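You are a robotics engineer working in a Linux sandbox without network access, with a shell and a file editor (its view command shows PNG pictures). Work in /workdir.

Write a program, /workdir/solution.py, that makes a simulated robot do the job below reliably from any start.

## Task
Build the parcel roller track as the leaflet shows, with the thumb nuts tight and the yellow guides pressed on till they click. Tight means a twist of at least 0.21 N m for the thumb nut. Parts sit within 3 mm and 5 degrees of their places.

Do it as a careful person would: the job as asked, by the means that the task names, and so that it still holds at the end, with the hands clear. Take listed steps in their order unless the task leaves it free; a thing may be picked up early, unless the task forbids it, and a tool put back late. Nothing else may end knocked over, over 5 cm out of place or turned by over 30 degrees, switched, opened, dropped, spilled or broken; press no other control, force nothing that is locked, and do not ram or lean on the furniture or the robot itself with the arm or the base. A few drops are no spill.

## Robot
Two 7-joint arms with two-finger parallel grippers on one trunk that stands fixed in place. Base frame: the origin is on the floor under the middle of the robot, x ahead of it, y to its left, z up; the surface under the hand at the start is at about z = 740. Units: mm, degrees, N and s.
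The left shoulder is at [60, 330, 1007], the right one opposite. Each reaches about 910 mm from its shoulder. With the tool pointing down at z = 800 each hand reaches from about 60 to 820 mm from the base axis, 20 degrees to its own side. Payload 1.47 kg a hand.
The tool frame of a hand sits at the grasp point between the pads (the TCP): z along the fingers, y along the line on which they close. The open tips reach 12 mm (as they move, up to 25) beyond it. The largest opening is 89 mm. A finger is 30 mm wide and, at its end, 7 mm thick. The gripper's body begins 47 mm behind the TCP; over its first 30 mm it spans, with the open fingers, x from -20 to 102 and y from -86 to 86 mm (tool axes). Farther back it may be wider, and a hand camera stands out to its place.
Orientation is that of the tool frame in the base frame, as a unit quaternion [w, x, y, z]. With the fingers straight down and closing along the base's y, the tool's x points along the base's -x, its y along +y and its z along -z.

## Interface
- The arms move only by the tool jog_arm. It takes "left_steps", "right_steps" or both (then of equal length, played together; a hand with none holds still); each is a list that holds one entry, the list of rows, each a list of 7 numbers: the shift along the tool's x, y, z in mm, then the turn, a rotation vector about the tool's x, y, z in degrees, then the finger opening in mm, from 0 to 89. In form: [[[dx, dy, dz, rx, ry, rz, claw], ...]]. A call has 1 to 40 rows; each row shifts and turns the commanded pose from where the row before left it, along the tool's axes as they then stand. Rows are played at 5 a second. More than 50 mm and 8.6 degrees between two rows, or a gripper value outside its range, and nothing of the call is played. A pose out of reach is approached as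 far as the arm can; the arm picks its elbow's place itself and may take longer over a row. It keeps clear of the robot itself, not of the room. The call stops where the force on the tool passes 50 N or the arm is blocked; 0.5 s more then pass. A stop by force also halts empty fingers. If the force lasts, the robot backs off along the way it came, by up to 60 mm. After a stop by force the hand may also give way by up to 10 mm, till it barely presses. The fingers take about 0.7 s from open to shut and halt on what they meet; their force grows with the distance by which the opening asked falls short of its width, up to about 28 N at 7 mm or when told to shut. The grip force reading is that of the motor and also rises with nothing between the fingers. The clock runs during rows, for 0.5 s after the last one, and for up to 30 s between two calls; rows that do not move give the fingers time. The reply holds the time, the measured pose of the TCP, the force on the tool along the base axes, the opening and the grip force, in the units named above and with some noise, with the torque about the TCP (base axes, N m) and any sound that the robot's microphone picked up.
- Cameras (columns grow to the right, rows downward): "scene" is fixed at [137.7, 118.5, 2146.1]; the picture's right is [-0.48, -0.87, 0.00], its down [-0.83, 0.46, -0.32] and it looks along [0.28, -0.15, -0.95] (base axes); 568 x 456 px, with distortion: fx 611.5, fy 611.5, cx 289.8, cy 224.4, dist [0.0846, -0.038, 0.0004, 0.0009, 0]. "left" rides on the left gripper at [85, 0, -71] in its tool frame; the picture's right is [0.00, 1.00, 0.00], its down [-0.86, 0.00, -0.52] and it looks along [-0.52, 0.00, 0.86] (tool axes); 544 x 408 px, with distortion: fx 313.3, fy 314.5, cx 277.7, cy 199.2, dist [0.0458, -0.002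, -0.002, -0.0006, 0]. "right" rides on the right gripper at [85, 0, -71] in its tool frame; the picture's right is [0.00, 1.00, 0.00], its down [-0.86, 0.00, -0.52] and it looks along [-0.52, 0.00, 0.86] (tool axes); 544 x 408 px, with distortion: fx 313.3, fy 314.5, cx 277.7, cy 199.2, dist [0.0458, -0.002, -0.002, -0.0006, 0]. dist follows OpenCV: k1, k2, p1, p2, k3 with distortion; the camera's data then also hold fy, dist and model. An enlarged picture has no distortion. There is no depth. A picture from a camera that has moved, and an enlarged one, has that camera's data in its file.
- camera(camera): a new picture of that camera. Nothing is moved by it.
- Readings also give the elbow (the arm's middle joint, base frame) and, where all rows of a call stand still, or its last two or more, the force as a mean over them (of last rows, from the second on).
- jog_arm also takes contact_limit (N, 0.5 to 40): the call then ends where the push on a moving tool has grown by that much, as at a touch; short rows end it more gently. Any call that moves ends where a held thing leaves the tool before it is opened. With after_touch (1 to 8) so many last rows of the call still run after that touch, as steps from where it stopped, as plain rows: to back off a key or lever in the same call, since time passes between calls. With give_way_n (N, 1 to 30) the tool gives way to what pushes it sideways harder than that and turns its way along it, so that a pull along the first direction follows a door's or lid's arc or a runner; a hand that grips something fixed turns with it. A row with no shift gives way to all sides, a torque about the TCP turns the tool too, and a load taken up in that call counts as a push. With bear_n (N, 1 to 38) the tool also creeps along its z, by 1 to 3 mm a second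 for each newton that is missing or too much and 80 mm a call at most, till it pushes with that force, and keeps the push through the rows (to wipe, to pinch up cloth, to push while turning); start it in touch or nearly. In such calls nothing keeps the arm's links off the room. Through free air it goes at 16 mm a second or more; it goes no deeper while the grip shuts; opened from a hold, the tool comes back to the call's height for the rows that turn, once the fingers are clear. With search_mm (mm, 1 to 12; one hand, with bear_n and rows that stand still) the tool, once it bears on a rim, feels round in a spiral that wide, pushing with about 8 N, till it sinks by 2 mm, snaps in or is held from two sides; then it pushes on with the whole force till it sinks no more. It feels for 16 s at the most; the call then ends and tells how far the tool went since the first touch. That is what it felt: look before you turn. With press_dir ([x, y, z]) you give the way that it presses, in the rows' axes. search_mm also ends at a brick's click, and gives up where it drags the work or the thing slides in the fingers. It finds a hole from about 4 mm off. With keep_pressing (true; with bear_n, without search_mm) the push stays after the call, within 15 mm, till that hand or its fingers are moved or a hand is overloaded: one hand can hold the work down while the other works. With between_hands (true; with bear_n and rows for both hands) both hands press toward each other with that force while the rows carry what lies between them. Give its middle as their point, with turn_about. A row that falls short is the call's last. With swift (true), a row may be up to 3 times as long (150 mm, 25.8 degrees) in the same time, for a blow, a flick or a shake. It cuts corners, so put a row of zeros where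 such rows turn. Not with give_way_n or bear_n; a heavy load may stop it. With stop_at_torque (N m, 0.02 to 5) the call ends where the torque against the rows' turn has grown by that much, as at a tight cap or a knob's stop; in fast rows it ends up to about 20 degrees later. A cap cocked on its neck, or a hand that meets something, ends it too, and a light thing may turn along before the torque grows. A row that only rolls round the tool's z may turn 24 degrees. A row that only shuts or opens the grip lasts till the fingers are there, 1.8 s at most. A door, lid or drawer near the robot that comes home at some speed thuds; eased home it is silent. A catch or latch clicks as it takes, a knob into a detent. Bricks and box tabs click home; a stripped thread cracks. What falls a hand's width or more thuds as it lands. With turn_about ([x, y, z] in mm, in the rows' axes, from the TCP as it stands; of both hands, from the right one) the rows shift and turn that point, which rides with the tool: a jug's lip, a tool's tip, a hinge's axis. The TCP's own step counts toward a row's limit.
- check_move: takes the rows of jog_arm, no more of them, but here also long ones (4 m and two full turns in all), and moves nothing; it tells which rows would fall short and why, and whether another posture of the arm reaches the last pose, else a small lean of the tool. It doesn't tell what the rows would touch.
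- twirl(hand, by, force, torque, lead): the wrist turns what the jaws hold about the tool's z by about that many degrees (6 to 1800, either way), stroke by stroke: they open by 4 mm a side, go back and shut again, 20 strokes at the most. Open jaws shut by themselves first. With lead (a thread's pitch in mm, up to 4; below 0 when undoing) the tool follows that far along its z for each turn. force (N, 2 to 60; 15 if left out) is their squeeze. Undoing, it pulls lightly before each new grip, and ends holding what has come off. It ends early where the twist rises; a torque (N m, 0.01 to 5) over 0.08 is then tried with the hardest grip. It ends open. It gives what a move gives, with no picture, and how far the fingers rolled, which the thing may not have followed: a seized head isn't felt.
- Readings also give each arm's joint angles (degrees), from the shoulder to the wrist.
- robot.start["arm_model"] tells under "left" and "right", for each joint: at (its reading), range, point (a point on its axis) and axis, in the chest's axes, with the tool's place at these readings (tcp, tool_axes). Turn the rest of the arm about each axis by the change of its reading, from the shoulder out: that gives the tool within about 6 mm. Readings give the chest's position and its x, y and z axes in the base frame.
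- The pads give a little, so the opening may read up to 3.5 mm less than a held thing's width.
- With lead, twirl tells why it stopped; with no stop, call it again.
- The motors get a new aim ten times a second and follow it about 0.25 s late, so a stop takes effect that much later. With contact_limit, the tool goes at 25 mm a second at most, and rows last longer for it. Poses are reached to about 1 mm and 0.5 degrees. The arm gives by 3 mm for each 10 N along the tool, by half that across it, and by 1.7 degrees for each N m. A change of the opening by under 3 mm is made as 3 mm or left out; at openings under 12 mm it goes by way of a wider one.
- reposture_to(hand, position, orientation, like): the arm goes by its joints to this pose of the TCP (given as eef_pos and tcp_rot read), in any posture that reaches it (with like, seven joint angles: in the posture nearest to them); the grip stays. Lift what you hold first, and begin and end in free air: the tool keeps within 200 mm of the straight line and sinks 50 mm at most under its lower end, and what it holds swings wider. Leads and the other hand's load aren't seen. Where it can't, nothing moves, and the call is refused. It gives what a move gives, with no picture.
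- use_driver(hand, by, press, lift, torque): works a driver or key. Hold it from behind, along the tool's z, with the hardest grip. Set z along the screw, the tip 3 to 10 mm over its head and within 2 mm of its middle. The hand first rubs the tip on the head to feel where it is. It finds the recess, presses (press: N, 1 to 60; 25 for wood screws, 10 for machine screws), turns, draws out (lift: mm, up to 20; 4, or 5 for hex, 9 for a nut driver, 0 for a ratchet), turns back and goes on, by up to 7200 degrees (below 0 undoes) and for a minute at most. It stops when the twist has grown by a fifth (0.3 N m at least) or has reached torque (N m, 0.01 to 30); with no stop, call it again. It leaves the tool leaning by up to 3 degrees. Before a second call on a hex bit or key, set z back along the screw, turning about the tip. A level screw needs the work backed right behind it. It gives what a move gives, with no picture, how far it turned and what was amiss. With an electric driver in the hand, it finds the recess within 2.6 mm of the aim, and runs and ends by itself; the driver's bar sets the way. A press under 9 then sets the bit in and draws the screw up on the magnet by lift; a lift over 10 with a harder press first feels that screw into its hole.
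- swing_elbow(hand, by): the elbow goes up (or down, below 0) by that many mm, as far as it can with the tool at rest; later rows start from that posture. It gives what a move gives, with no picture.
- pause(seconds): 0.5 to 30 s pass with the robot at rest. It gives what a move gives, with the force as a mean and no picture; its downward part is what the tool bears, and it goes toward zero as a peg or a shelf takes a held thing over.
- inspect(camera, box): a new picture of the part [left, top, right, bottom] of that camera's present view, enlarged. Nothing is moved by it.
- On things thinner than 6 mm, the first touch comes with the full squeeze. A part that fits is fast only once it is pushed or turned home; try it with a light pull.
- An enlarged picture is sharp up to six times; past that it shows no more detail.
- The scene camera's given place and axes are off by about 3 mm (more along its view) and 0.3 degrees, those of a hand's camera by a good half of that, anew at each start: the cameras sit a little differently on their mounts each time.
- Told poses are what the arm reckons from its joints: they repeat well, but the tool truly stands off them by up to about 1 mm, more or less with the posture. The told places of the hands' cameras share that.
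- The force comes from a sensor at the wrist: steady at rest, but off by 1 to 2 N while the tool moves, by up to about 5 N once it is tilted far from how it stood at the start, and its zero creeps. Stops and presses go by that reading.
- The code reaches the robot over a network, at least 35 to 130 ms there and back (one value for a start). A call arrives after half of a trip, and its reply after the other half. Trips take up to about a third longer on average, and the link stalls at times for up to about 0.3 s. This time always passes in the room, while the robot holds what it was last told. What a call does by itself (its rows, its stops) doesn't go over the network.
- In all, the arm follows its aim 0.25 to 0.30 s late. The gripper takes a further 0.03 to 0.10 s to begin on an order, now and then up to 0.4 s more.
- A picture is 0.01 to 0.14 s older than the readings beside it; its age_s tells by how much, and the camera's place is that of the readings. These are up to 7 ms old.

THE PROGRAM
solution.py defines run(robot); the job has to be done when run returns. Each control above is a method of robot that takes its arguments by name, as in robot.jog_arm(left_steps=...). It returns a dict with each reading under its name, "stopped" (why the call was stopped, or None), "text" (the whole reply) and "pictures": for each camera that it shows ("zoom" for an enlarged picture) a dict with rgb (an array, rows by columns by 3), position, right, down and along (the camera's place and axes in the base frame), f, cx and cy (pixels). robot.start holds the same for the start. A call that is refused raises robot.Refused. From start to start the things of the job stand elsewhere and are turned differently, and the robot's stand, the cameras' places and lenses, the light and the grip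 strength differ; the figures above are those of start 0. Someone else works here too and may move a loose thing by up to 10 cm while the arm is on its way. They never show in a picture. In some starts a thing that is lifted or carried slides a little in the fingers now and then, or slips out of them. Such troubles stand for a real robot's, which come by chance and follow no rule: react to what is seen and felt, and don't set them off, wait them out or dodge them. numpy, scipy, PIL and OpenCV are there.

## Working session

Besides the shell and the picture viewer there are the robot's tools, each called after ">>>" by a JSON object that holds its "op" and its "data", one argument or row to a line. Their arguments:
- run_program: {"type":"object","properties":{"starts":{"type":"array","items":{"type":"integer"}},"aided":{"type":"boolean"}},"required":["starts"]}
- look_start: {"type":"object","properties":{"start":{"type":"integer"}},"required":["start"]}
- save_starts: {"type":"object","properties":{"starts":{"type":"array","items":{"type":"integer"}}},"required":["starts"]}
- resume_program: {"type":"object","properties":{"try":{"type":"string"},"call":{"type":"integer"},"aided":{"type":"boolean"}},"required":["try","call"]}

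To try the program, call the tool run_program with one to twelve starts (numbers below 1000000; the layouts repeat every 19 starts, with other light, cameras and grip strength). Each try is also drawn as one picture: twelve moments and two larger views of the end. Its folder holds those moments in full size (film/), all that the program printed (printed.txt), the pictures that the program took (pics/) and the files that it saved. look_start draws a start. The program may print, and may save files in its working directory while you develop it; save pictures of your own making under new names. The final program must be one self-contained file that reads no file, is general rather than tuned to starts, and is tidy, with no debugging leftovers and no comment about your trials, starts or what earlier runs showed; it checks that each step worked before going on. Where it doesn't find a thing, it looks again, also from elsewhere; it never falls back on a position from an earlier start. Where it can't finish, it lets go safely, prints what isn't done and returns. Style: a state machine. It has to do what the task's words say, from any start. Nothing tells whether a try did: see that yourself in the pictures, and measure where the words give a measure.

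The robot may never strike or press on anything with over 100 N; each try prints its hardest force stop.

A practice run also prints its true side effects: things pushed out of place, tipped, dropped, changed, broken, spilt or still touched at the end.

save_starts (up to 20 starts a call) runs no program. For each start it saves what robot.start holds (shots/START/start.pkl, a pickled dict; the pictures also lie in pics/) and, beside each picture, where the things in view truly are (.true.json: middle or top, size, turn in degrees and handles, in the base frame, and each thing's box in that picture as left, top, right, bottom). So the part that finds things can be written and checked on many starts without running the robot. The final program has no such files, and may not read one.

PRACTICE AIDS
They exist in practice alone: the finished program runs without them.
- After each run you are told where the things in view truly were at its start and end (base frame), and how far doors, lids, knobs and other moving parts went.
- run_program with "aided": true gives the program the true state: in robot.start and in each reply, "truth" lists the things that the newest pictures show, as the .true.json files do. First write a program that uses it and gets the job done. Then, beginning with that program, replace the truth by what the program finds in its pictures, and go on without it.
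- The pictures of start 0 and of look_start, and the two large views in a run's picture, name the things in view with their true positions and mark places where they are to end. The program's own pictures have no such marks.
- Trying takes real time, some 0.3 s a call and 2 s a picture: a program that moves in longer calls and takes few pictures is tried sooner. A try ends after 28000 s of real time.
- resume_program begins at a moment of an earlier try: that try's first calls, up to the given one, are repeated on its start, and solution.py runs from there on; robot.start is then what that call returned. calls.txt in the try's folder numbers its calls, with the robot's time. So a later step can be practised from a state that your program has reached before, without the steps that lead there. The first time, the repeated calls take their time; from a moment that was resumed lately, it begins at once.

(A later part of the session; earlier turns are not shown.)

```bash
cd /workdir; cat dev/src/40_arm.py dev/src/50_plan.py
```

```text
# --------------------------------------------------------------------------------------------
# Arms
# --------------------------------------------------------------------------------------------

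DOWN = turn(x=180)
WIDE_OPEN = 89.0
ARM_STRETCH, WRIST_OFFSET, WRIST_TO_TCP, ROLL_LIMIT = 640.0, 76.0, 247.0, 150.0
GIVE_DOWN, GIVE_ACROSS = 0.4, 0.15      # mm per N
TOUCH, TUG = 3.0, 7.0                   # N
PARK_JOINTS, WORK_JOINTS = [-30, -10, 0, 130, 0, 60, 0], [0, 0, 0, 120, 0, 60, 0]


class Trouble(Exception):
    """A step did not work; the job has to look at the table again."""


def tool_pose(position, heading, lean=0.0):
    """Fingers down and the camera toward heading; lean tips the fingers toward the camera's side."""
    return shift(*position) @ turn(z=heading) @ DOWN @ turn(y=lean)


class Arm:
    """One arm with its gripper and camera. aim is the pose last commanded."""

    def __init__(self, robot, side):
        self.robot, self.side, self.reading = robot, side, robot.start
        chest = make_pose(robot.start["chest position"], np.transpose(robot.start["chest axes"]))
        self.shoulder = place(chest, robot.start["arm_model"][side]["point"][0])
        outward = math.copysign(1.0, self.shoulder[1])
        self.park_pose = tool_pose(self.shoulder + (200, 190 * outward, -7), 30 * outward)
        self.aim, self.opening = self.pose, self.width
        self.mount_fix, self.clicks = None, 0
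        self.lens = self.view_of(robot.start["pictures"][side])

    @property
    def pose(self):
        w, x, y, z = self.reading[self.side + "_tcp_rot"]
        return make_pose(self.reading[self.side + "_eef_pos"],
                         Rotation.from_quat([x, y, z, w]).as_matrix())

    @property
    def width(self):
        return float(self.reading[self.side + "_width"])

    @property
    def force(self):
        return np.array(self.reading[self.side + "_contact_force"], float)

    @property
    def torque(self):
        return np.array(self.reading[self.side + "_wrist_torque"], float)

    @property
    def parked(self):
        return apart(self.aim, self.park_pose) < 20

    @property
    def twisted(self):
        """Whether the shoulder has swung round toward the end of its range."""
        return abs(self.reading[self.side + "_joint angles"][0]) > 110

    @property
    def grips(self):
        """Whether the fingers are shut on something."""
        return self.opening == 0 and self.width > 3

    def azimuth(self, point):
        return heading_of(point - self.shoulder)

    def slack(self, tool):
        """By how many mm the pose lies within reach; below 0 it does not."""
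        wrist = tool[:3, 3] - WRIST_TO_TCP * tool[:3, 2] - self.shoulder
        x, y, z = wrist @ tool[:3, :3]
        if abs(math.degrees(math.atan2(y, x))) > ROLL_LIMIT:
            return -100.0
        return ARM_STRETCH - math.hypot(z, math.hypot(x, y) - WRIST_OFFSET)

    def strain(self, tool):
        """A cost for working at the pose and just above it; infinite out of reach."""
        slack = min(self.slack(tool), self.slack(raised(tool, 50)) + 4)
        if slack < 5:
            return math.inf
        return max(30 - slack, 0) / 15 + abs(wrap(heading_of(tool[:3, 0]) - self.azimuth(tool[:3, 3]))) / 120

    def path(self, start, end, shares):
        """Poses on the line from start to end; the camera swings round the far side of the wrist."""
        ends = []
        for pose in (start, end):
            axis = np.cross((0, 0, -1), pose[:3, 2])
            angle = math.degrees(math.atan2(np.linalg.norm(axis), -pose[2, 2]))
            tilt = axis * angle / max(np.linalg.norm(axis), 1e-12)
            outward = self.azimuth(pose[:3, 3])
            heading = outward + wrap(heading_of((turn(*-tilt) @ pose)[:3, 0]) - outward)
            ends.append(np.r_[pose[:3, 3], tilt, heading])
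        return [twist(mix[:6]) @ turn(z=mix[6]) @ DOWN
                for mix in (ends[0] + share * (ends[1] - ends[0]) for share in shares)]

    def eased(self, start, end, step):
        """One pose per row, at most step apart, that starts and ends gently."""
        coarse = self.path(start, end, np.linspace(0, 1, 9))
        swing = sum(np.linalg.norm(untwist(invert(a) @ b)[3:]) for a, b in zip(coarse, coarse[1:]))
        needed = max(apart(start, end) / step, swing / 7.8)
        for count in itertools.count(1):
            rank = np.arange(1, count + 1)
            sizes = np.minimum(0.4 * np.minimum(rank, rank[::-1]), 1.0)
            if sizes.sum() >= needed:
                return self.path(start, end, sizes.cumsum() / sizes.sum())

    def rows_to(self, poses, opening=None):
        """The rows that lead through the poses; they become the aim."""
        self.opening = self.opening if opening is None else float(opening)
        rows = []
        for pose in poses:
            rows.append([*untwist(invert(self.aim) @ pose).round(5).tolist(), self.opening])
            self.aim = pose
        return rows

    def play(self, rows, **options):
        """Plays the rows. Returns whether a touch that was asked for ended them."""
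        for first in range(0, len(rows), 40):
            steps = {self.side + "_steps": [rows[first:first + 40]]}
            self.reading = self.robot.jog_arm(**steps, **options)
            self.clicks += bool(re.search("heard.*(snap|click)", self.reading["text"]))
            why = self.reading["stopped"]
            if why and options and "as was asked" in why:
                return True
            if why:
                self.aim = self.pose
                raise Trouble(f"the {self.side} arm stopped: {why}")
        return False

    def move(self, *stations, opening=None, step=45.0):
        """Goes through free air by way of the stations. The fingers move once it has left the first."""
        rows = []
        for station in stations:
            if not np.allclose(station, self.aim):
                rows += self.rows_to([*self.eased(self.aim, station, step), station])
            self.opening = self.opening if opening is None else float(opening)
        self.play(rows or self.rows_to([self.aim] * 2))
        miss = untwist(invert(self.aim) @ self.pose)
        if np.linalg.norm(miss[:3]) > 6 or np.linalg.norm(miss[3:]) > 3:
            self.aim = self.pose
            raise Trouble(f"the {self.side} arm fell short")
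        self.aim = self.aim @ twist(miss * (1.0 if np.linalg.norm(miss[:3]) > 1.8 else 0.2))

    def feel(self, offset, limit, step=3.0):
        """Shifts the tool by offset until something pushes back. Returns whether it did."""
        start, offset = self.aim, np.asarray(offset, float)
        count = math.ceil(np.linalg.norm(offset) / step)
        rows = self.rows_to([shift(*offset * k / count) @ start for k in range(1, count + 1)])
        touched = self.play(rows, contact_limit=limit)
        if touched:
            gone = (self.pose[:3, 3] - start[:3, 3]) @ offset / (offset @ offset)
            self.aim = shift(*offset * gone) @ start
        return touched

    def tug(self, height):
        """Lifts what is held by height, gently. Returns whether it came, and was not held fast."""
        return not self.feel((0, 0, height), TUG + max(self.force[2], 0.0))

    def press(self, force):
        """From a touch, pushes down up to this force and eases off. Returns whether it clicked.

        It gives up where the fingers begin to slide off.
        """
        start, idle, clicks = self.pose, self.force, self.clicks
        for _ in range(25):
            push = self.force - idle
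            if self.clicks > clicks or push[2] >= force or math.dist(start[:2, 3], self.pose[:2, 3]) > 3:
                break
            down = np.clip(GIVE_DOWN * (force - push[2]), 1.5, 4.0)
            self.play(self.rows_to([shift(*GIVE_ACROSS * push[:2], -down) @ self.aim] * 3))
        self.play(self.rows_to([*self.eased(self.aim, self.pose, 20), self.pose]))
        return self.clicks > clicks

    def set_fingers(self, opening):
        self.play(self.rows_to([self.aim] * 2, opening))

    def reposture(self, pose, like):
        x, y, z, w = Rotation.from_matrix(pose[:3, :3]).as_quat().tolist()
        self.reading = self.robot.reposture_to(hand=self.side, position=pose[:3, 3].tolist(),
                                               orientation=[w, x, y, z], like=like)
        self.aim = pose if apart(pose, self.pose) < 3 else self.pose

    def gate(self, azimuth):
        """A high pose well out from the shoulder, by which the arm leaves and enters its park.

        It goes between the two by its joints; a straight line so near the shoulder would twist it.
        """
        return tool_pose(place(shift(*self.shoulder[:2], 960) @ turn(z=azimuth), (480, 0, 0)), azimuth)

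    def park(self):
        if not self.parked:
            self.reposture(self.park_pose, PARK_JOINTS)

    def unpark(self, azimuth):
        if self.parked:
            self.reposture(self.gate(azimuth), WORK_JOINTS)

    def view_of(self, picture):
        """The picture as a view, with the camera's mount corrected and the fingers masked."""
        view = View(picture)
        if self.mount_fix is not None:
            view.pose = view.pose @ self.mount_fix
        view.blind = view.mask([place(self.pose, corners) for corners in finger_blocks(self.width)])
        return view

    def picture(self):
        return self.robot.camera(camera=self.side)["pictures"][self.side]

    def look(self):
        return self.view_of(self.picture())

    def calibrate(self):
        """Finds how the camera truly sits, from how it sees the open fingers over several grounds."""
        views = []
        for lean, azimuth in itertools.product((40, 20), (-20, 0, 20)):
            self.unpark(azimuth)
            self.move(self.gate(azimuth) @ turn(y=lean), opening=WIDE_OPEN)
            views.append(View(self.picture()))
            views[-1].pose = camera = invert(self.pose) @ views[-1].pose
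            if len(views) % 3 == 0 and (fit := fit_finger_tips(views)).match > WELL_SEEN:
                self.mount_fix = invert(camera) @ CAMERA_TILT @ invert(fit.pose) @ camera
                break
        self.move(self.gate(azimuth))
        self.park()

    def viewpoint(self, corners, heading):
        """The best tool pose from which the camera sees all the corners, or None."""
        centre, found = corners.mean(axis=0), []
        outward = self.azimuth(centre)
        for way, lean, distance in itertools.product(
                (outward, *(heading + 45 * k for k in range(-4, 4))),
                (0, 15, 30, 45), (170, 210, 250, 300, 360)):
            tool = tool_pose((0, 0, 0), way, lean)
            camera = tool @ CAMERA_IN_TOOL
            ray = camera[:3, :3] @ (0, -0.1, 1)
            tool[:3, 3] = centre - distance * ray - camera[:3, 3]
            self.lens.pose = tool @ CAMERA_IN_TOOL
            if (tool[2, 3] > 850 and self.slack(tool) > 3
                    and self.lens.shows(self.lens.pixel(corners), 14).all()):
                cost = distance / 100 + abs(wrap(way - heading)) / 45 + abs(lean - 10) / 25
                found.append((cost, tool))
        return min(found, key=lambda entry: entry[0])[1] if found else None


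def scene_view(robot):
    """The scene camera's whole picture, put together from enlarged parts."""
    whole = robot.camera(camera="scene")["pictures"]["scene"]
    height, width = whole["rgb"].shape[:2]
    boxes = [[round(left * width), round(top * height),
              round((left + 0.375) * width), round((top + 0.375) * height)]
             for left, top in itertools.product((0.0, 0.3125, 0.625), repeat=2)]
    return stitch(whole, [robot.inspect(camera="scene", box=box)["pictures"]["zoom"] for box in boxes])
# --------------------------------------------------------------------------------------------
# Planning
# --------------------------------------------------------------------------------------------

LEANS = (0, 10, -10, 20, -20, 30, 45, 60)
RELEASE_GAP = 6.0                       # by which the fingers open to let go
MEETING = shift(450, 0, 950)            # where one hand passes a part to the other
STROKE, THREAD_PITCH = 70.0, 1.25


@dataclass
class Plan:
    """How an arm takes a part, and where the part is to go."""
    arm: Arm
    part: Part
    grip: np.ndarray        # the tool's pose
    goal: np.ndarray        # the part's pose
    cost: float
    opening: float = WIDE_OPEN

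    @property
    def held(self):
        return invert(self.grip) @ self.part.pose


def tilt_of(tool):
    return angle_between(tool[:3, 2], (0, 0, -1))


def grip_pose(lie, pose, spot, flip=0, lean=0):
    """The tool's pose that grips a part at a spot along its x."""
    inset = 5.0
    return (pose @ shift(spot, 0, lie.shape.high[2] - lie.depth + inset) @ turn(z=flip) @ DOWN
            @ turn(y=lean) @ shift(z=inset - tip_reach(lie.width)))


def unrolled(pose):
    """The pose turned about its x until its y is level."""
    return pose @ turn(x=-math.degrees(math.atan2(pose[2, 1], pose[2, 2])))


def grips(arm, part, table):
    """The ways in which the arm can grip the part, as plans without a goal."""
    lie = part.lie
    for way in range(0, 180, 30) if lie.is_round else (0,):
        turned = replace(part, pose=unrolled(part.pose @ turn(z=way)))
        for spot, flip, lean in itertools.product(lie.spots, (0, 180), LEANS):
            grip = grip_pose(lie, turned.pose, spot, flip, lean)
            failures = sum(apart(grip, failed) < 18 and abs(grip[:3, 1] @ failed[:3, 1]) > 0.95
                           for failed in table.failed_grips)
            cost = arm.strain(grip) + abs(spot) / 22 + abs(lean) / 15 + 0.5 * arm.parked + 3 * failures
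            if lie is GUIDE.upright and not shows_guide_end(grip @ CAMERA_IN_TOOL, turned.pose):
                cost += 4
            if cost < math.inf:
                yield Plan(arm, turned, grip, None, cost)


def make_room(plan, things, goal_things=None):
    """Sets the plan's opening and lifts its grip so that the hand is clear. Returns whether it is."""
    lie, lean = plan.part.lie, math.asin(min(1.0, abs(plan.held[2, 0])))
    least = max(0.0, overlap([(lie.shape, plan.part.pose)], place(plan.grip, hand_points(lie.width + 7)), 2.5))
    if goal_things:
        hand = place(plan.goal @ invert(plan.held), hand_points(lie.width + RELEASE_GAP))
        least = max(least, overlap(goal_things, hand, 0.5) / max(goal_rise(plan), 1e-3))
    for gap, spare in ((20, 6), (13, 6), (8, 6), (8, 0)):
        hands = np.vstack([hand_points(lie.width + more) for more in (0, gap, gap + spare)])
        lift = max(least, overlap(things, place(plan.grip, hands), 1.0))
        if lift <= 15 * math.sin(lean) + 2:
            plan.grip, plan.opening = raised(plan.grip, lift), lie.width + gap
            plan.cost += lift / 4 + (spare == 0)
            return True
    return False


def goal_rise(plan):
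    """How much higher the hand stands at the goal for each mm that it grips higher."""
    return float(plan.goal[2, :3] @ plan.part.pose[2, :3])


def cheapest(plans, is_clear, tries=150):
    """The cheapest of the plans that is clear. The test may add to a plan's cost."""
    best = None
    for plan in sorted(plans, key=lambda plan: plan.cost)[:tries]:
        if best and plan.cost >= best.cost:
            break
        if is_clear(plan) and (not best or plan.cost < best.cost):
            best = plan
    return best


def carry_cost(arm, grip, tool):
    if tilt_of(tool) > 50:
        return math.inf
    return arm.strain(tool) + tilt_of(tool) / 30 + angle_between(grip[:3, 0], tool[:3, 0]) / 180


def plan_carry(arms, part, goals, table):
    """The best plan that takes the part to one of the goals, which are (cost, pose) pairs."""
    plans = []
    for plan in (plan for arm in arms for plan in grips(arm, part, table)):
        to_tool = invert(plan.held)
        for cost, goal in goals:
            cost += plan.cost + carry_cost(plan.arm, plan.grip, goal @ to_tool)
            if cost < math.inf:
                plans.append(replace(plan, goal=goal, cost=cost))
    things = table.things(but=part)
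    return cheapest(plans, lambda plan: make_room(plan, things, things))


def slot_goals(table, slot):
    """The poses in which a part may be brought to the slot.

    To gain reach, a long one may come a little rolled about its foot.
    """
    seat = raised(table.bed @ table.seat(slot), slot.kind.proud)
    foot = shift(z=slot.kind.upright.shape.low[2] + 2)
    ways = range(0, 360, 30) if slot.kind is NUT else (0, 180)
    rolls = np.arange(-15, 15.1, 1.5) if slot.kind.is_long else (0,)
    return [(abs(roll) / 4 + roll ** 2 / 20, seat @ turn(z=way) @ foot @ turn(x=roll) @ invert(foot))
            for way in ways for roll in rolls]


def mat_goals(table, part, tipped=False, count=8):
    """Poses on free spots of the mat, near where both arms reach. tipped stands the part's x up."""
    shape, goals = part.lie.shape, []
    reach = shape.size.max() / 2
    half = (reach + 8, 40) if part.kind.is_long else (reach + 25, reach + 25)
    room = block(*(np.linspace(-h, h, round(h / 3)) for h in half), (0.5,))
    foot = room[[0, -1]].clip(-140, 140)
    height = shape.high[0 if tipped else 2]
    things = table.things(but=part)
    spots = [(apart(spot, MEETING @ shift(z=-200)) / 100 + way / 30, spot) for x, y, way in
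             itertools.product(range(-400, 401, 15), range(-190, 100, 20), (0, 90))
             for spot in [table.room @ shift(x, y, MAT_Z - BED_Z) @ turn(z=way)]]
    for cost, spot in sorted(spots, key=lambda entry: entry[0]):
        on_mat = within(MAT_RANGES, place(invert(table.room) @ spot, foot)).all()
        if on_mat and overlap(things, place(spot, room), 0.0) <= 0:
            goals += [(cost, raised(spot, height) @ turn(z=way) @ turn(y=-90 * tipped))
                      for way in ((0, 180) if part.kind.is_long else range(0, 360, 45))]
            count -= 1
        if not count:
            break
    return goals


def plan_set_down(arm, part, held, goals, table):
    """The best of the goals for a part that is in the hand already, or None."""
    plans = [Plan(arm, part, goal @ invert(held), goal, cost + carry_cost(arm, arm.aim, goal @ invert(held)))
             for cost, goal in goals]
    hand, things = hand_points(round(part.lie.width + RELEASE_GAP)), table.things()
    best = cheapest([plan for plan in plans if plan.cost < math.inf],
                    lambda plan: overlap(things, place(plan.grip, hand), 0.0) < 1.5)
    return best.goal if best else None


def taker_grip(part, pose, spot):
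    """The upright pose of a part held at the meeting, and the other hand's grip beside spot."""
    upright = pose @ turn(x=part.lie.roll)
    along = (pose @ shift(spot))[:3, 3] - pose[:3, 3]
    spot = -math.copysign(75, along @ upright[:3, 0])
    return upright, grip_pose(part.kind.upright, upright, spot, 0 if upright[0, 0] > 0 else 180)


def plan_turn_over(arms, part, table):
    """The best plan by which one hand offers a long part so that the other gets it upright."""
    plans = []
    for giver, taker in (arms, arms[::-1]):
        roll = -math.copysign(part.lie.roll / 2, giver.shoulder[1])
        for plan, way in itertools.product(grips(giver, part, table), (0, 180)):
            goal = MEETING @ turn(x=roll) @ turn(z=way)
            offer, spot = goal @ invert(plan.held), invert(plan.held)[0, 3]
            upright, take = taker_grip(part, goal, spot)
            if (abs(spot) > 56 and upright[2, 2] > -0.1 and offer[0, 0] > 0.9
                    and min(giver.slack(offer), taker.slack(take)) > 20):
                plans.append(replace(plan, goal=goal, cost=plan.cost - abs(spot) / 20))
    things = table.things(but=part)
    return cheapest(plans, lambda plan: make_room(plan, things))


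def plan_stroke(arms, point, table, slot):
    """The arm and the tool's pose, in mid stroke, for turning a nut that is gripped at point.

    The fingers close across the rail; where the reach is short the tool leans outward.
    """
    plans = []
    for arm, way, tilt in itertools.product(arms, (0, 180), (0, 4, 8, 12, 16)):
        outward = turn(z=arm.azimuth(point))
        tool = (shift(*point) @ outward @ turn(y=-tilt) @ invert(outward)
                @ turn(z=heading_of(table.bed[:3, 0]) + way) @ DOWN @ shift(z=-21.3))
        strain = max(arm.strain(tool @ turn(z=end * STROKE / 2)) for end in (-1, 1))
        if strain < math.inf:
            plans.append(Plan(arm, None, tool, None, strain + tilt / 4 + arm.parked))
    things = table.things(but=slot)
    return cheapest(plans, lambda plan: overlap(things, place(plan.grip, hand_points(42)), 0.0) <= 0)


def plan_press(arms, point, table, slot):
    """The arm and the tool's pose for pressing on point with the tips of the shut fingers."""
    plans = []
    for arm, lean in itertools.product(arms, (0, 10, 20, 30, 40)):
        tool = tool_pose(point, arm.azimuth(point), lean) @ shift(14 * (lean > 0), 0, -tip_reach(0))
        if arm.strain(tool) < math.inf:
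            plans.append(Plan(arm, None, tool, None, arm.strain(tool) + lean / 10 + arm.parked))
    things = table.things(but=slot)
    return cheapest(plans, lambda plan: overlap(things, place(plan.grip, hand_points(0)), 0.0) <= 0)


def route(arm, target, points, things, margin, level=0.0):
    """Stations up, across and down, as low as lets the tool's points pass over the things."""
    level = max(level, min(arm.aim[2, 3], target[2, 3]))
    count = 3 + round(apart(arm.aim, target) / 12 + angle_between(arm.aim[:3, 0], target[:3, 0]) / 5)
    while True:
        ends = [raised(pose, max(0.0, level - pose[2, 3])) for pose in (arm.aim, target)]
        swept = np.vstack([place(pose, points) for pose in arm.path(*ends, np.linspace(0, 1, count))])
        lift = overlap(things, swept, margin)
        if lift <= 0:
            return [*ends, target]
        level += lift + 1


def peck_offsets(kind):
    """Small offsets from a place at which to feel for it, the nearest first."""
    steps = {tuple(np.multiply(k, np.sign(kind.pecks))) for k in itertools.product(range(-2, 3), repeat=3)}
    nearest = sorted(steps, key=lambda k: (np.square(k) @ (0.8, 0.9, 1), k))[:13]
    return [shift(x, y) @ turn(z=angle) for x, y, angle in np.multiply(nearest, kind.pecks)]
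```

```bash
cd /workdir; cat dev/src/60_job.py
```

```text
# --------------------------------------------------------------------------------------------
# The job
# --------------------------------------------------------------------------------------------

MOST_TROUBLES, MOST_TRIES, MOST_STROKES = 24, 12, 48
FREE_AIR_Z = 885.0          # a hand above this is clear of the track and all parts
TIGHT = 0.31                # N m, with a margin over the 0.21 asked for
TORQUE_RISE = 0.006          # N m per degree, once a thumb nut bears on its rail
OUT_OF_PLACE = "may have left its seat"


class State(Enum):
    CALIBRATE = auto()      # find how the hand cameras sit
    FIND_BED = auto()       # find the bed, and with it the mat
    CHECK_BED = auto()      # look at it closely
    SURVEY = auto()         # find the loose parts
    CHOOSE = auto()         # take the next place in the leaflet's order, and a part for it
    LOOK = auto()           # look at that part closely
    APPROACH = auto()       # plan, and bring the open hand over it
    GRIP = auto()
    TURN_OVER = auto()      # pass a long part that lay the wrong way up to the other hand
    SET_DOWN = auto()       # put it on the mat, to take it anew
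    PLACE = auto()          # bring it to its place and feel it in
    CHECK = auto()          # see that it sits there
    TIGHTEN = auto()
    PRESS = auto()
    REVIEW = auto()         # look over the whole track after a step of the leaflet
    RECOVER = auto()        # let go and get clear after a trouble
    END = auto()


def squared(held):
    """A part's pose in the tool frame once the pads have centred and aligned it."""
    x = held[:3, 0] * (1, 0, 1) / math.hypot(held[0, 0], held[2, 0])
    y = np.array([0.0, math.copysign(1.0, held[1, 1]), 0.0])
    return make_pose(held[:3, 3] * (1, 0, 1), np.c_[x, y, np.cross(x, y)])


class Job:
    """The state machine. Each state is the method of its name, and returns the next state."""

    def __init__(self, robot):
        self.robot = robot
        self.arms = [Arm(robot, side) for side in ("right", "left")]
        self.arm = self.arms[0]         # the one at work; the other is parked
        self.table, self.bed_known = None, False
        self.scene = self.scene_fix = self.bed_in_scene = None
        self.slot = self.part = self.plan = self.close_up = self.after_grip = None
        self.held = None                # the pose of self.part in the tool frame while it is held
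        self.phantoms, self.reviewed = [], set()
        self.troubles = 0

    def run(self):
        state = State.CALIBRATE
        while state is not State.END:
            state = self.step(state)
        slots = self.table.slots if self.table else make_slots()
        left = [f"the {slot.kind.name} of place {number} {slot.doubt or 'is not fitted'}"
                for number, slot in enumerate(slots, 1) if slot.doubt or not slot.done]
        print("Not done: " + "; ".join(left) if left else "The roller track is built.")

    def step(self, state):
        try:
            return getattr(self, state.name.lower())()
        except (Trouble, self.robot.Refused) as trouble:
            print(f"Trouble in {state.name}: {trouble}")
            self.troubles += 1
            for arm in self.arms:
                if not isinstance(trouble, Trouble):
                    arm.aim = arm.pose
            if self.troubles > MOST_TROUBLES + 3:
                return State.END
            carrying = self.held is not None and self.arm.grips
            return State.SET_DOWN if carrying and state is not State.SET_DOWN else State.RECOVER

    # ---- moving and looking ----

    def go(self, arm, target, opening=None):
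        """Takes the arm and its load to the target, over all that is in the way."""
        if arm is not self.arm:
            self.park()
            self.arm = arm
        arm.unpark(arm.azimuth(target[:3, 3]))
        things = self.table.things() if self.table else []
        points = np.vstack([hand_points(round(width)) for width in (arm.width, opening or arm.width)])
        if self.held is None:
            level = FREE_AIR_Z - 15 if math.dist(arm.aim[:2, 3], target[:2, 3]) > 120 else 0
            arm.move(*route(arm, target, points, things, 12, level), opening=opening)
        else:
            points = np.vstack([points, place(self.held, self.part.lie.shape.skin)])
            arm.move(*route(arm, target, points, things, 9), step=30)

    def park(self):
        arm = self.arm
        try:
            if not arm.parked:
                self.go(arm, arm.gate(arm.azimuth(arm.aim[:3, 3])), WIDE_OPEN)
        except Trouble:
            if arm.pose[2, 3] < FREE_AIR_Z:
                raise
        arm.park()

    def view_of(self, corners, arm, heading=None):
        """A hand camera's view of the corners; that arm's if it can get there."""
        for arm in sorted(self.arms, key=lambda other: other is not arm):
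            way = heading_of(arm.aim[:3, 0]) if heading is None else heading
            tool = arm.viewpoint(corners, way)
            if tool is not None:
                self.go(arm, tool, WIDE_OPEN)
                return arm.look()
        raise Trouble("no hand camera can see the place")

    def nearer_arm(self, point):
        return min(self.arms, key=lambda arm: math.dist(arm.shoulder, point))

    def overviews(self):
        """Views of the table: the scene camera's, then the hand cameras' patch by patch."""
        if self.scene is None:
            if self.table:
                self.park()
            for arm in self.arms:
                arm.park()
            self.scene = scene_view(self.robot)
            if self.scene_fix is not None:
                self.scene.pose = self.scene_fix @ self.scene.pose
        yield self.scene
        for y, x in itertools.product((-480, -160, 160, 480), (470, 700)):
            patch = place(shift(x, y, MAT_Z), block((-110, 110), (-150, 150), (0,)))
            arm = self.nearer_arm(patch.mean(axis=0))
            if arm.viewpoint(patch, 0) is not None:
                yield self.view_of(patch, arm, 0)

    def locate_track(self, view, least=SEEN):
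        """Updates the bed's pose from a hand camera's view of it and its rails."""
        table = self.table
        others = table.laid(NUT, GUIDE, STOP)
        if self.held is not None:
            others.append((self.part.lie.shape, self.arm.pose @ self.held))
        prior = on_mat(table.bed)
        rough = search([view], table.track, prior, (5, 5, 0, 0, 0, 1.25), others)
        fit = refine([view], table.track, rough, (1.7, 1.7, 0.7, 0.01, 0.01, 0.4), others, prior)
        self.bed_known = fit.match > least
        if not self.bed_known:
            raise Trouble("the bed is not where it was")
        table.bed = fit.pose

    def locate_held(self, view):
        """Updates how the part sits in the fingers. Returns whether the view shows it there."""
        fit = fit_held_guide if self.part.kind is GUIDE else fit_held
        pose = fit(view, self.part.lie, self.arm.pose @ self.held)
        if pose is not None:
            self.held = invert(self.arm.pose) @ pose
        return pose is not None

    def locate_laid(self, view, slot):
        """The pose, in the bed's frame, in which the view shows the slot's part; or None."""
        table, shape = self.table, slot.kind.upright.shape
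        others, expected = table.assembly(but=slot), table.bed @ slot.found
        spans = (15 if slot.kind is GUIDE else 6, 6, 0, 0, 0, 30 if slot.kind is NUT else 2)
        near, astray = (refine([view], shape, pose, (1, 1, 1, 0.1, 1, 10), others)
                        for pose in (expected, search([view], shape, expected, spans, others)))
        fit = astray if astray.match > near.match + 0.03 else near
        return invert(table.bed) @ fit.pose if fit.match > SEEN else None

    def make_plan(self):
        """How to take the part, and the state that follows the grip."""
        part, table = self.part, self.table
        if part.lie is part.kind.upright:
            plan, after = plan_carry(self.arms, part, slot_goals(table, self.slot), table), State.PLACE
        elif part.kind.is_long:
            plan, after = plan_turn_over(self.arms, part, table), State.TURN_OVER
        else:
            plan, after = plan_carry(self.arms, part, mat_goals(table, part, True), table), State.SET_DOWN
        if plan is None:
            plan, after = plan_carry(self.arms, part, mat_goals(table, part), table), State.SET_DOWN
        return plan, after

    def update_part(self, part):
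        self.table.loose = [part] + [other for other in self.table.loose if other is not self.part
                                     and not (other.kind is part.kind and clash(other, part))]
        self.part = part

    def let_go(self):
        self.arm.set_fingers(round(self.part.lie.width + RELEASE_GAP))
        self.held = None

    def leave_in(self, slot, fast):
        """Lets go of the part in the slot; fast tells whether it has caught there."""
        self.let_go()
        self.slot, slot.engaged = slot, fast
        self.table.record(slot, raised(self.table.seat(slot), slot.kind.proud))
        return State.CHECK

    def take_again(self, found, why):
        """Counts the slot's part as loose again, where it was found."""
        slot, table = self.slot, self.table
        print(f"The {slot.kind.name} {why}; it is taken again.")
        table.loose.append(Part(slot.kind, slot.kind.upright, table.bed @ found))
        table.record(slot, None)
        return State.CHOOSE

    def finish_slot(self):
        kind, self.slot.done = self.slot.kind, True
        if kind in self.reviewed or not all(slot.done for slot in self.table.slots_of(kind)):
            return State.CHOOSE
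        return State.REVIEW

    # ---- states ----

    def calibrate(self):
        for arm in self.arms:
            arm.park()
        for arm in self.arms[::-1]:
            self.arm = arm
            arm.calibrate()
        return State.FIND_BED

    def find_bed(self):
        self.scene = None
        for view in self.overviews():
            seen = find_track(view, self.table.built() if self.table else BED)
            if seen is not None:
                self.bed_in_scene = seen if view is self.scene else None
                self.table = self.table or Table(seen)
                self.table.bed = seen
                return State.CHECK_BED
        raise Trouble("the bed is nowhere to be seen")

    def check_bed(self):
        table = self.table
        view = self.view_of(place(table.bed, BED.box), self.arm, 0)
        table.bed = search([view], table.built(), on_mat(table.bed), (28, 28, 0, 0, 0, 4))
        self.locate_track(view, PLAINLY_SEEN)
        if self.scene_fix is None:
            table.room = on_mat(table.bed)
            self.scene_fix = np.eye(4) if self.bed_in_scene is None else table.bed @ invert(self.bed_in_scene)
            self.scene.pose = self.scene_fix @ self.scene.pose
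        return State.SURVEY

    def survey(self):
        table, found = self.table, []
        wanted = next((slot.kind for slot in table.slots if slot.found is None), None)
        for view in self.overviews():
            self.scene = None
            found += [part for part in find_parts(view, table, self.phantoms)
                      if not any(clash(part, other) for other in found)]
            table.loose = list(found)
            if wanted is None or any(part.kind is wanted for part in found):
                return State.CHOOSE
        self.phantoms, self.troubles = [], self.troubles + MOST_TROUBLES // 3
        raise Trouble(f"no {wanted.name} is to be seen")

    def choose(self):
        table = self.table
        slot = self.slot = next((slot for slot in table.slots if not slot.done), None)
        if slot is None or (slot.tries >= MOST_TRIES and not slot.engaged):
            self.park()
            return State.END
        if slot.tries >= MOST_TRIES:
            slot.doubt = "may not be fast"
            return self.finish_slot()
        slot.tries += 1
        if self.arm.twisted:
            self.park()
        if slot.found is not None:
            return State.CHECK
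        self.part = table.part_for(slot)
        return State.LOOK if self.part else State.SURVEY

    def look(self):
        guess, kind, table = self.part, self.part.kind, self.table
        plan, _ = self.make_plan()
        arm = plan.arm if plan else self.nearer_arm(guess.pose[:3, 3])
        heading = heading_of(plan.grip[:3, 0]) if plan else 0
        heading += 100 * sum(apart(phantom.pose, guess.pose) < 30 for phantom in self.phantoms)
        view = self.view_of(place(guess.pose, guess.lie.shape.box), arm, heading)
        part, fit = fit_best(view, kind, look_alikes(kind, guess.pose), table, True)
        if fit.match < PLAINLY_SEEN:
            paint_out_assembly(view, table)
            nearby = bar_candidates(view, kind.paint, kind.bar, guess.pose, [(-240, 240)] * 2, 3)
            part, fit = fit_best(view, kind, [*nearby, guess.pose], table, True)
        if fit.match < SEEN:
            self.phantoms.append(guess)
            raise Trouble(f"the {kind.name} is not where it seemed to be")
        self.close_up = view
        self.update_part(fit_closely([view], part, table))
        return State.APPROACH if apart(part.pose, guess.pose) < 25 else State.CHOOSE

    def approach(self):
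        part = self.part
        plan, self.after_grip = self.make_plan()
        if plan is None:
            self.phantoms.append(part)
            raise Trouble(f"no hand can get at the {part.kind.name}")
        self.go(plan.arm, raised(plan.grip, part.lie.depth + 40), plan.opening)
        view, shape, others = plan.arm.look(), part.lie.shape, self.table.assembly()
        rough = search([view], shape, part.pose, (5, 5, 0, 0, 0, 2), others)
        fit = refine([view], shape, rough, (3, *LEVEL_SPREAD[1:]), others)
        if fit.match < SEEN:
            return State.CHOOSE
        self.update_part(fit_closely([self.close_up, view], replace(part, pose=fit.pose), self.table))
        if self.part.lie is not part.lie or apart(self.part.pose, part.pose) > 6:
            return State.CHOOSE
        moved = unrolled(self.part.pose) @ invert(unrolled(part.pose))
        if part.lie.is_round or angle_between(moved[:3, 0], (1, 0, 0)) > 90:
            moved = shift(*self.part.pose[:3, 3] - part.pose[:3, 3])
        self.plan = replace(plan, grip=moved @ plan.grip, part=replace(plan.part, pose=moved @ plan.part.pose))
        return State.GRIP

    def grip(self):
        arm, plan, part = self.arm, self.plan, self.part
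        above = part.lie.depth + 5
        self.table.failed_grips.append(plan.grip)
        arm.move(raised(plan.grip, above))
        if arm.feel((0, 0, -above), TOUCH + 1, step=4) and arm.pose[2, 3] > plan.grip[2, 3] + 4:
            raise Trouble(f"the fingers met something on their way to the {part.kind.name}")
        arm.set_fingers(0)
        if not -4.5 < arm.width - part.lie.width < 3:
            width = arm.width
            arm.set_fingers(plan.opening)
            raise Trouble(f"the fingers shut to {width} mm on the {part.kind.name}")
        self.table.failed_grips.pop()
        self.held = squared(invert(arm.pose) @ plan.part.pose)
        self.table.loose.remove(part)
        if part.kind is ROLLER and not self.table.over_bed(part.pose[:3, 3]):
            self.table.chocks.append(levelled(part.pose))
        if arm.tug(12):
            return self.after_grip
        for slot in self.table.empty_slots(part.kind):
            if apart(part.pose, self.table.bed @ slot.home) < 10:
                return self.leave_in(slot, fast=True)
        self.let_go()
        self.phantoms.append(part)
        raise Trouble(f"the {part.kind.name} is held fast")

    def turn_over(self):
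        giver, part = self.arm, self.part
        taker = next(arm for arm in self.arms if arm is not giver)
        offer = self.plan.goal @ invert(self.held)
        giver.move(raised(giver.aim, 70), step=30)
        giver.move(offer, step=30)
        if not self.locate_held(giver.look()) and not giver.grips:
            raise Trouble(f"the {part.kind.name} has left the fingers")
        upright, take = taker_grip(part, giver.pose @ self.held, invert(self.held)[0, 3])
        ready = take @ shift(z=-70)
        try:
            taker.unpark(0)
            taker.move(ready, opening=45)
            taker.move(take @ shift(z=-30))
            if taker.feel(30 * take[:3, 2], TOUCH + 1):
                raise Trouble(f"the other hand bumped into the {part.kind.name}")
            taker.set_fingers(0)
            if not -4.5 < taker.width - part.kind.upright.width < 3:
                raise Trouble(f"the other hand missed the {part.kind.name}")
        except Trouble:
            taker.set_fingers(45)
            taker.move(taker.aim @ shift(z=-70), taker.gate(0))
            taker.park()
            raise
        self.part, self.arm = Part(part.kind, part.kind.upright, upright), taker
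        self.held, self.plan = squared(invert(taker.pose) @ upright), None
        giver.set_fingers(50)
        giver.move(giver.aim @ shift(z=-70), giver.gate(0))
        giver.park()
        return State.SET_DOWN

    def set_down(self):
        arm, part, table = self.arm, self.part, self.table
        if not arm.tug(12):
            raise Trouble(f"the {part.kind.name} is held fast")
        tipped = self.plan is not None and abs(self.plan.goal[2, 0]) > 0.9
        goal = plan_set_down(arm, part, self.held, mat_goals(table, part, tipped), table)
        if goal is None:
            raise Trouble(f"there is no room to set the {part.kind.name} down")
        self.go(arm, raised(goal, 25) @ invert(self.held))
        above = 8 if self.locate_held(arm.look()) else 25
        arm.move(raised(goal, above) @ invert(self.held))
        arm.feel((0, 0, -above - 12), TOUCH, step=2)
        self.let_go()
        table.loose.append(Part(part.kind, part.kind.upright, goal @ turn(y=90)) if tipped
                           else replace(part, pose=goal))
        grip = arm.aim
        arm.move(raised(grip, 45))
        if self.after_grip is State.PLACE:
            table.failed_grips.append(grip)
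            self.park()
        return State.CHOOSE if self.bed_known else State.FIND_BED

    def place(self):
        arm, slot, table, kind = self.arm, self.slot, self.table, self.slot.kind
        in_bed = invert(table.bed) @ self.plan.goal
        leeway = 3.2 + kind.upright.shape.high[1] * abs(in_bed[2, 1]) * (kind is not ROLLER)
        self.go(arm, raised(self.plan.goal, kind.entry + 10) @ invert(self.held))
        for peck in peck_offsets(kind):
            view = arm.look()
            if not self.locate_held(view):
                raise Trouble(f"the {kind.name} is not in the fingers as it was")
            self.locate_track(view)
            tool = table.bed @ in_bed @ peck @ invert(self.held)
            hand = place(tool, hand_points(round(kind.upright.width + RELEASE_GAP)))
            if arm.slack(tool) < 0 or overlap(table.things(), hand, 0.0) > 2:
                raise Trouble(f"the {kind.name} has slid too far in the fingers")
            arm.move(raised(tool, kind.entry + 4), step=20)
            touched = arm.feel((0, 0, -kind.entry - 14), TOUCH, step=2)
            clicked = touched and kind.bedding > 0 and arm.press(kind.bedding)
            if clicked or (touched and arm.pose[2, 3] - tool[2, 3] < leeway):
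                return self.leave_in(slot, fast=clicked)
            if not arm.tug(max(tool[2, 3] + kind.entry + 10 - arm.aim[2, 3], 6)):
                return self.leave_in(slot, fast=True)
        raise Trouble(f"the {kind.name} does not go into its place")

    def check(self):
        slot, table, kind = self.slot, self.table, self.slot.kind
        view = self.view_of(place(table.bed @ slot.found, kind.upright.shape.box), self.arm)
        self.locate_track(view)
        found = self.locate_laid(view, slot)
        sideways, high, angle = table.misfit(slot, found)
        if sideways < 2.3 and high < kind.proud + 3.3 and angle < (2 if kind.is_long else 6):
            table.record(slot, found)
        elif not slot.engaged:
            return self.take_again(slot.found if found is None else found, "does not sit in its place")
        if kind is NUT:
            return State.TIGHTEN
        return State.PRESS if kind.push else self.finish_slot()

    def tighten(self):
        slot, table = self.slot, self.table
        height = float(np.clip(slot.found[2, 3] - slot.home[2, 3], 0, NUT.proud))
        point = place(table.bed @ slot.home, (0, 0, NUT.upright.shape.high[2] - 7 + height))
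        plan = plan_stroke(self.arms, point, table, slot)
        if plan is None:
            raise Trouble("no hand can turn the thumb nut")
        arm, middle, opening = plan.arm, plan.grip, 42
        self.go(arm, raised(middle @ turn(z=-STROKE / 2), 25), opening)
        if arm.feel((0, 0, -25), TOUCH + 1, step=4):
            raise Trouble("the fingers met something on their way to the thumb nut")
        arm.set_fingers(opening)
        idle_force, idle_torque, slot.engaged = arm.force, arm.torque, True
        stroke, turned, strokes = STROKE, 0.0, 0
        while strokes < MOST_STROKES:
            rows = []
            for _ in range(3 if height > 1.5 else 1):
                sink = min(height, THREAD_PITCH * stroke / 360)
                height, middle, strokes = height - sink, raised(middle, -sink), strokes + 1
                arc = [middle @ turn(z=angle) for angle in np.linspace(0, stroke, 4) - STROKE / 2]
                back = [middle @ turn(z=angle) for angle in np.linspace(turned, 0, 4)[1:] - STROKE / 2]
                rows += arm.rows_to([arm.aim, *back], opening) + arm.rows_to([*arc, arc[-1]], 0)
                turned = stroke
            arm.play(rows + arm.rows_to([arm.aim]))
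            if not -4.5 < arm.width - NUT.upright.width < 5:
                slot.engaged = False
                raise Trouble("the thumb nut is not between the fingers")
            force = arm.force - idle_force
            torque = (arm.torque - idle_torque + np.cross(arm.pose[:3, 3] - point, force) / 1000)[2]
            if torque >= TIGHT:
                arm.set_fingers(opening)
                slot.found = slot.home
                return self.finish_slot()
            stroke = min(STROKE, 28 + (TIGHT - torque) / TORQUE_RISE)
            middle = shift(*GIVE_ACROSS / 2 * force[:2]) @ middle
        arm.set_fingers(opening)
        return self.take_again(slot.found, "does not get tight")

    def press(self):
        slot, table, kind = self.slot, self.table, self.slot.kind
        top = place(table.bed @ slot.found, (0, 0, kind.upright.shape.high[2]))
        plan = plan_press(self.arms, top, table, slot)
        if plan is None:
            raise Trouble(f"no hand can press on the {kind.name}")
        arm = plan.arm
        self.go(arm, raised(plan.grip, 20), 0)
        if not arm.feel((0, 0, -30), TOUCH, step=2):
            raise Trouble(f"the {kind.name} is not under the fingers")
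        slot.engaged |= arm.press(kind.push)
        high = arm.pose[2, 3] - plan.grip[2, 3] + slot.found[2, 3] - slot.home[2, 3]
        arm.move(raised(arm.aim, 25))
        if not slot.engaged and (kind is GUIDE or high > 2.8):
            return self.take_again(slot.found, "has not gone home")
        slot.found = raised(slot.found, slot.home[2, 3] - slot.found[2, 3])
        return self.finish_slot()

    def review(self):
        table, kind = self.table, self.slot.kind
        view = self.view_of(place(table.bed, BED.box), self.arm, 0)
        self.locate_track(view)
        self.reviewed.add(kind)
        for slot in table.slots:
            if slot.found is not None:
                found = self.locate_laid(view, slot)
                sideways, high, angle = table.misfit(slot, found)
                if sideways < 3 and high < 3 and angle < 5:
                    slot.doubt = slot.doubt.replace(OUT_OF_PLACE, "")
                    if slot.kind is RAIL and kind is NUT:
                        table.record(slot, found)
                elif slot.kind is kind:
                    slot.done = False
                else:
                    slot.doubt = OUT_OF_PLACE
        return State.CHOOSE

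    def recover(self):
        arm, self.scene = self.arm, None
        if self.held is not None and arm.grips:
            arm.feel((0, 0, TABLE_Z - arm.aim[2, 3]), TOUCH, step=4)
        self.held = None
        arm.set_fingers(min(round(arm.width + RELEASE_GAP), WIDE_OPEN))
        self.park()
        if self.troubles > MOST_TROUBLES:
            return State.END
        if self.table is None:
            return State.CALIBRATE
        return State.CHECK_BED if self.bed_known else State.FIND_BED


def run(robot):
    Job(robot).run()
```

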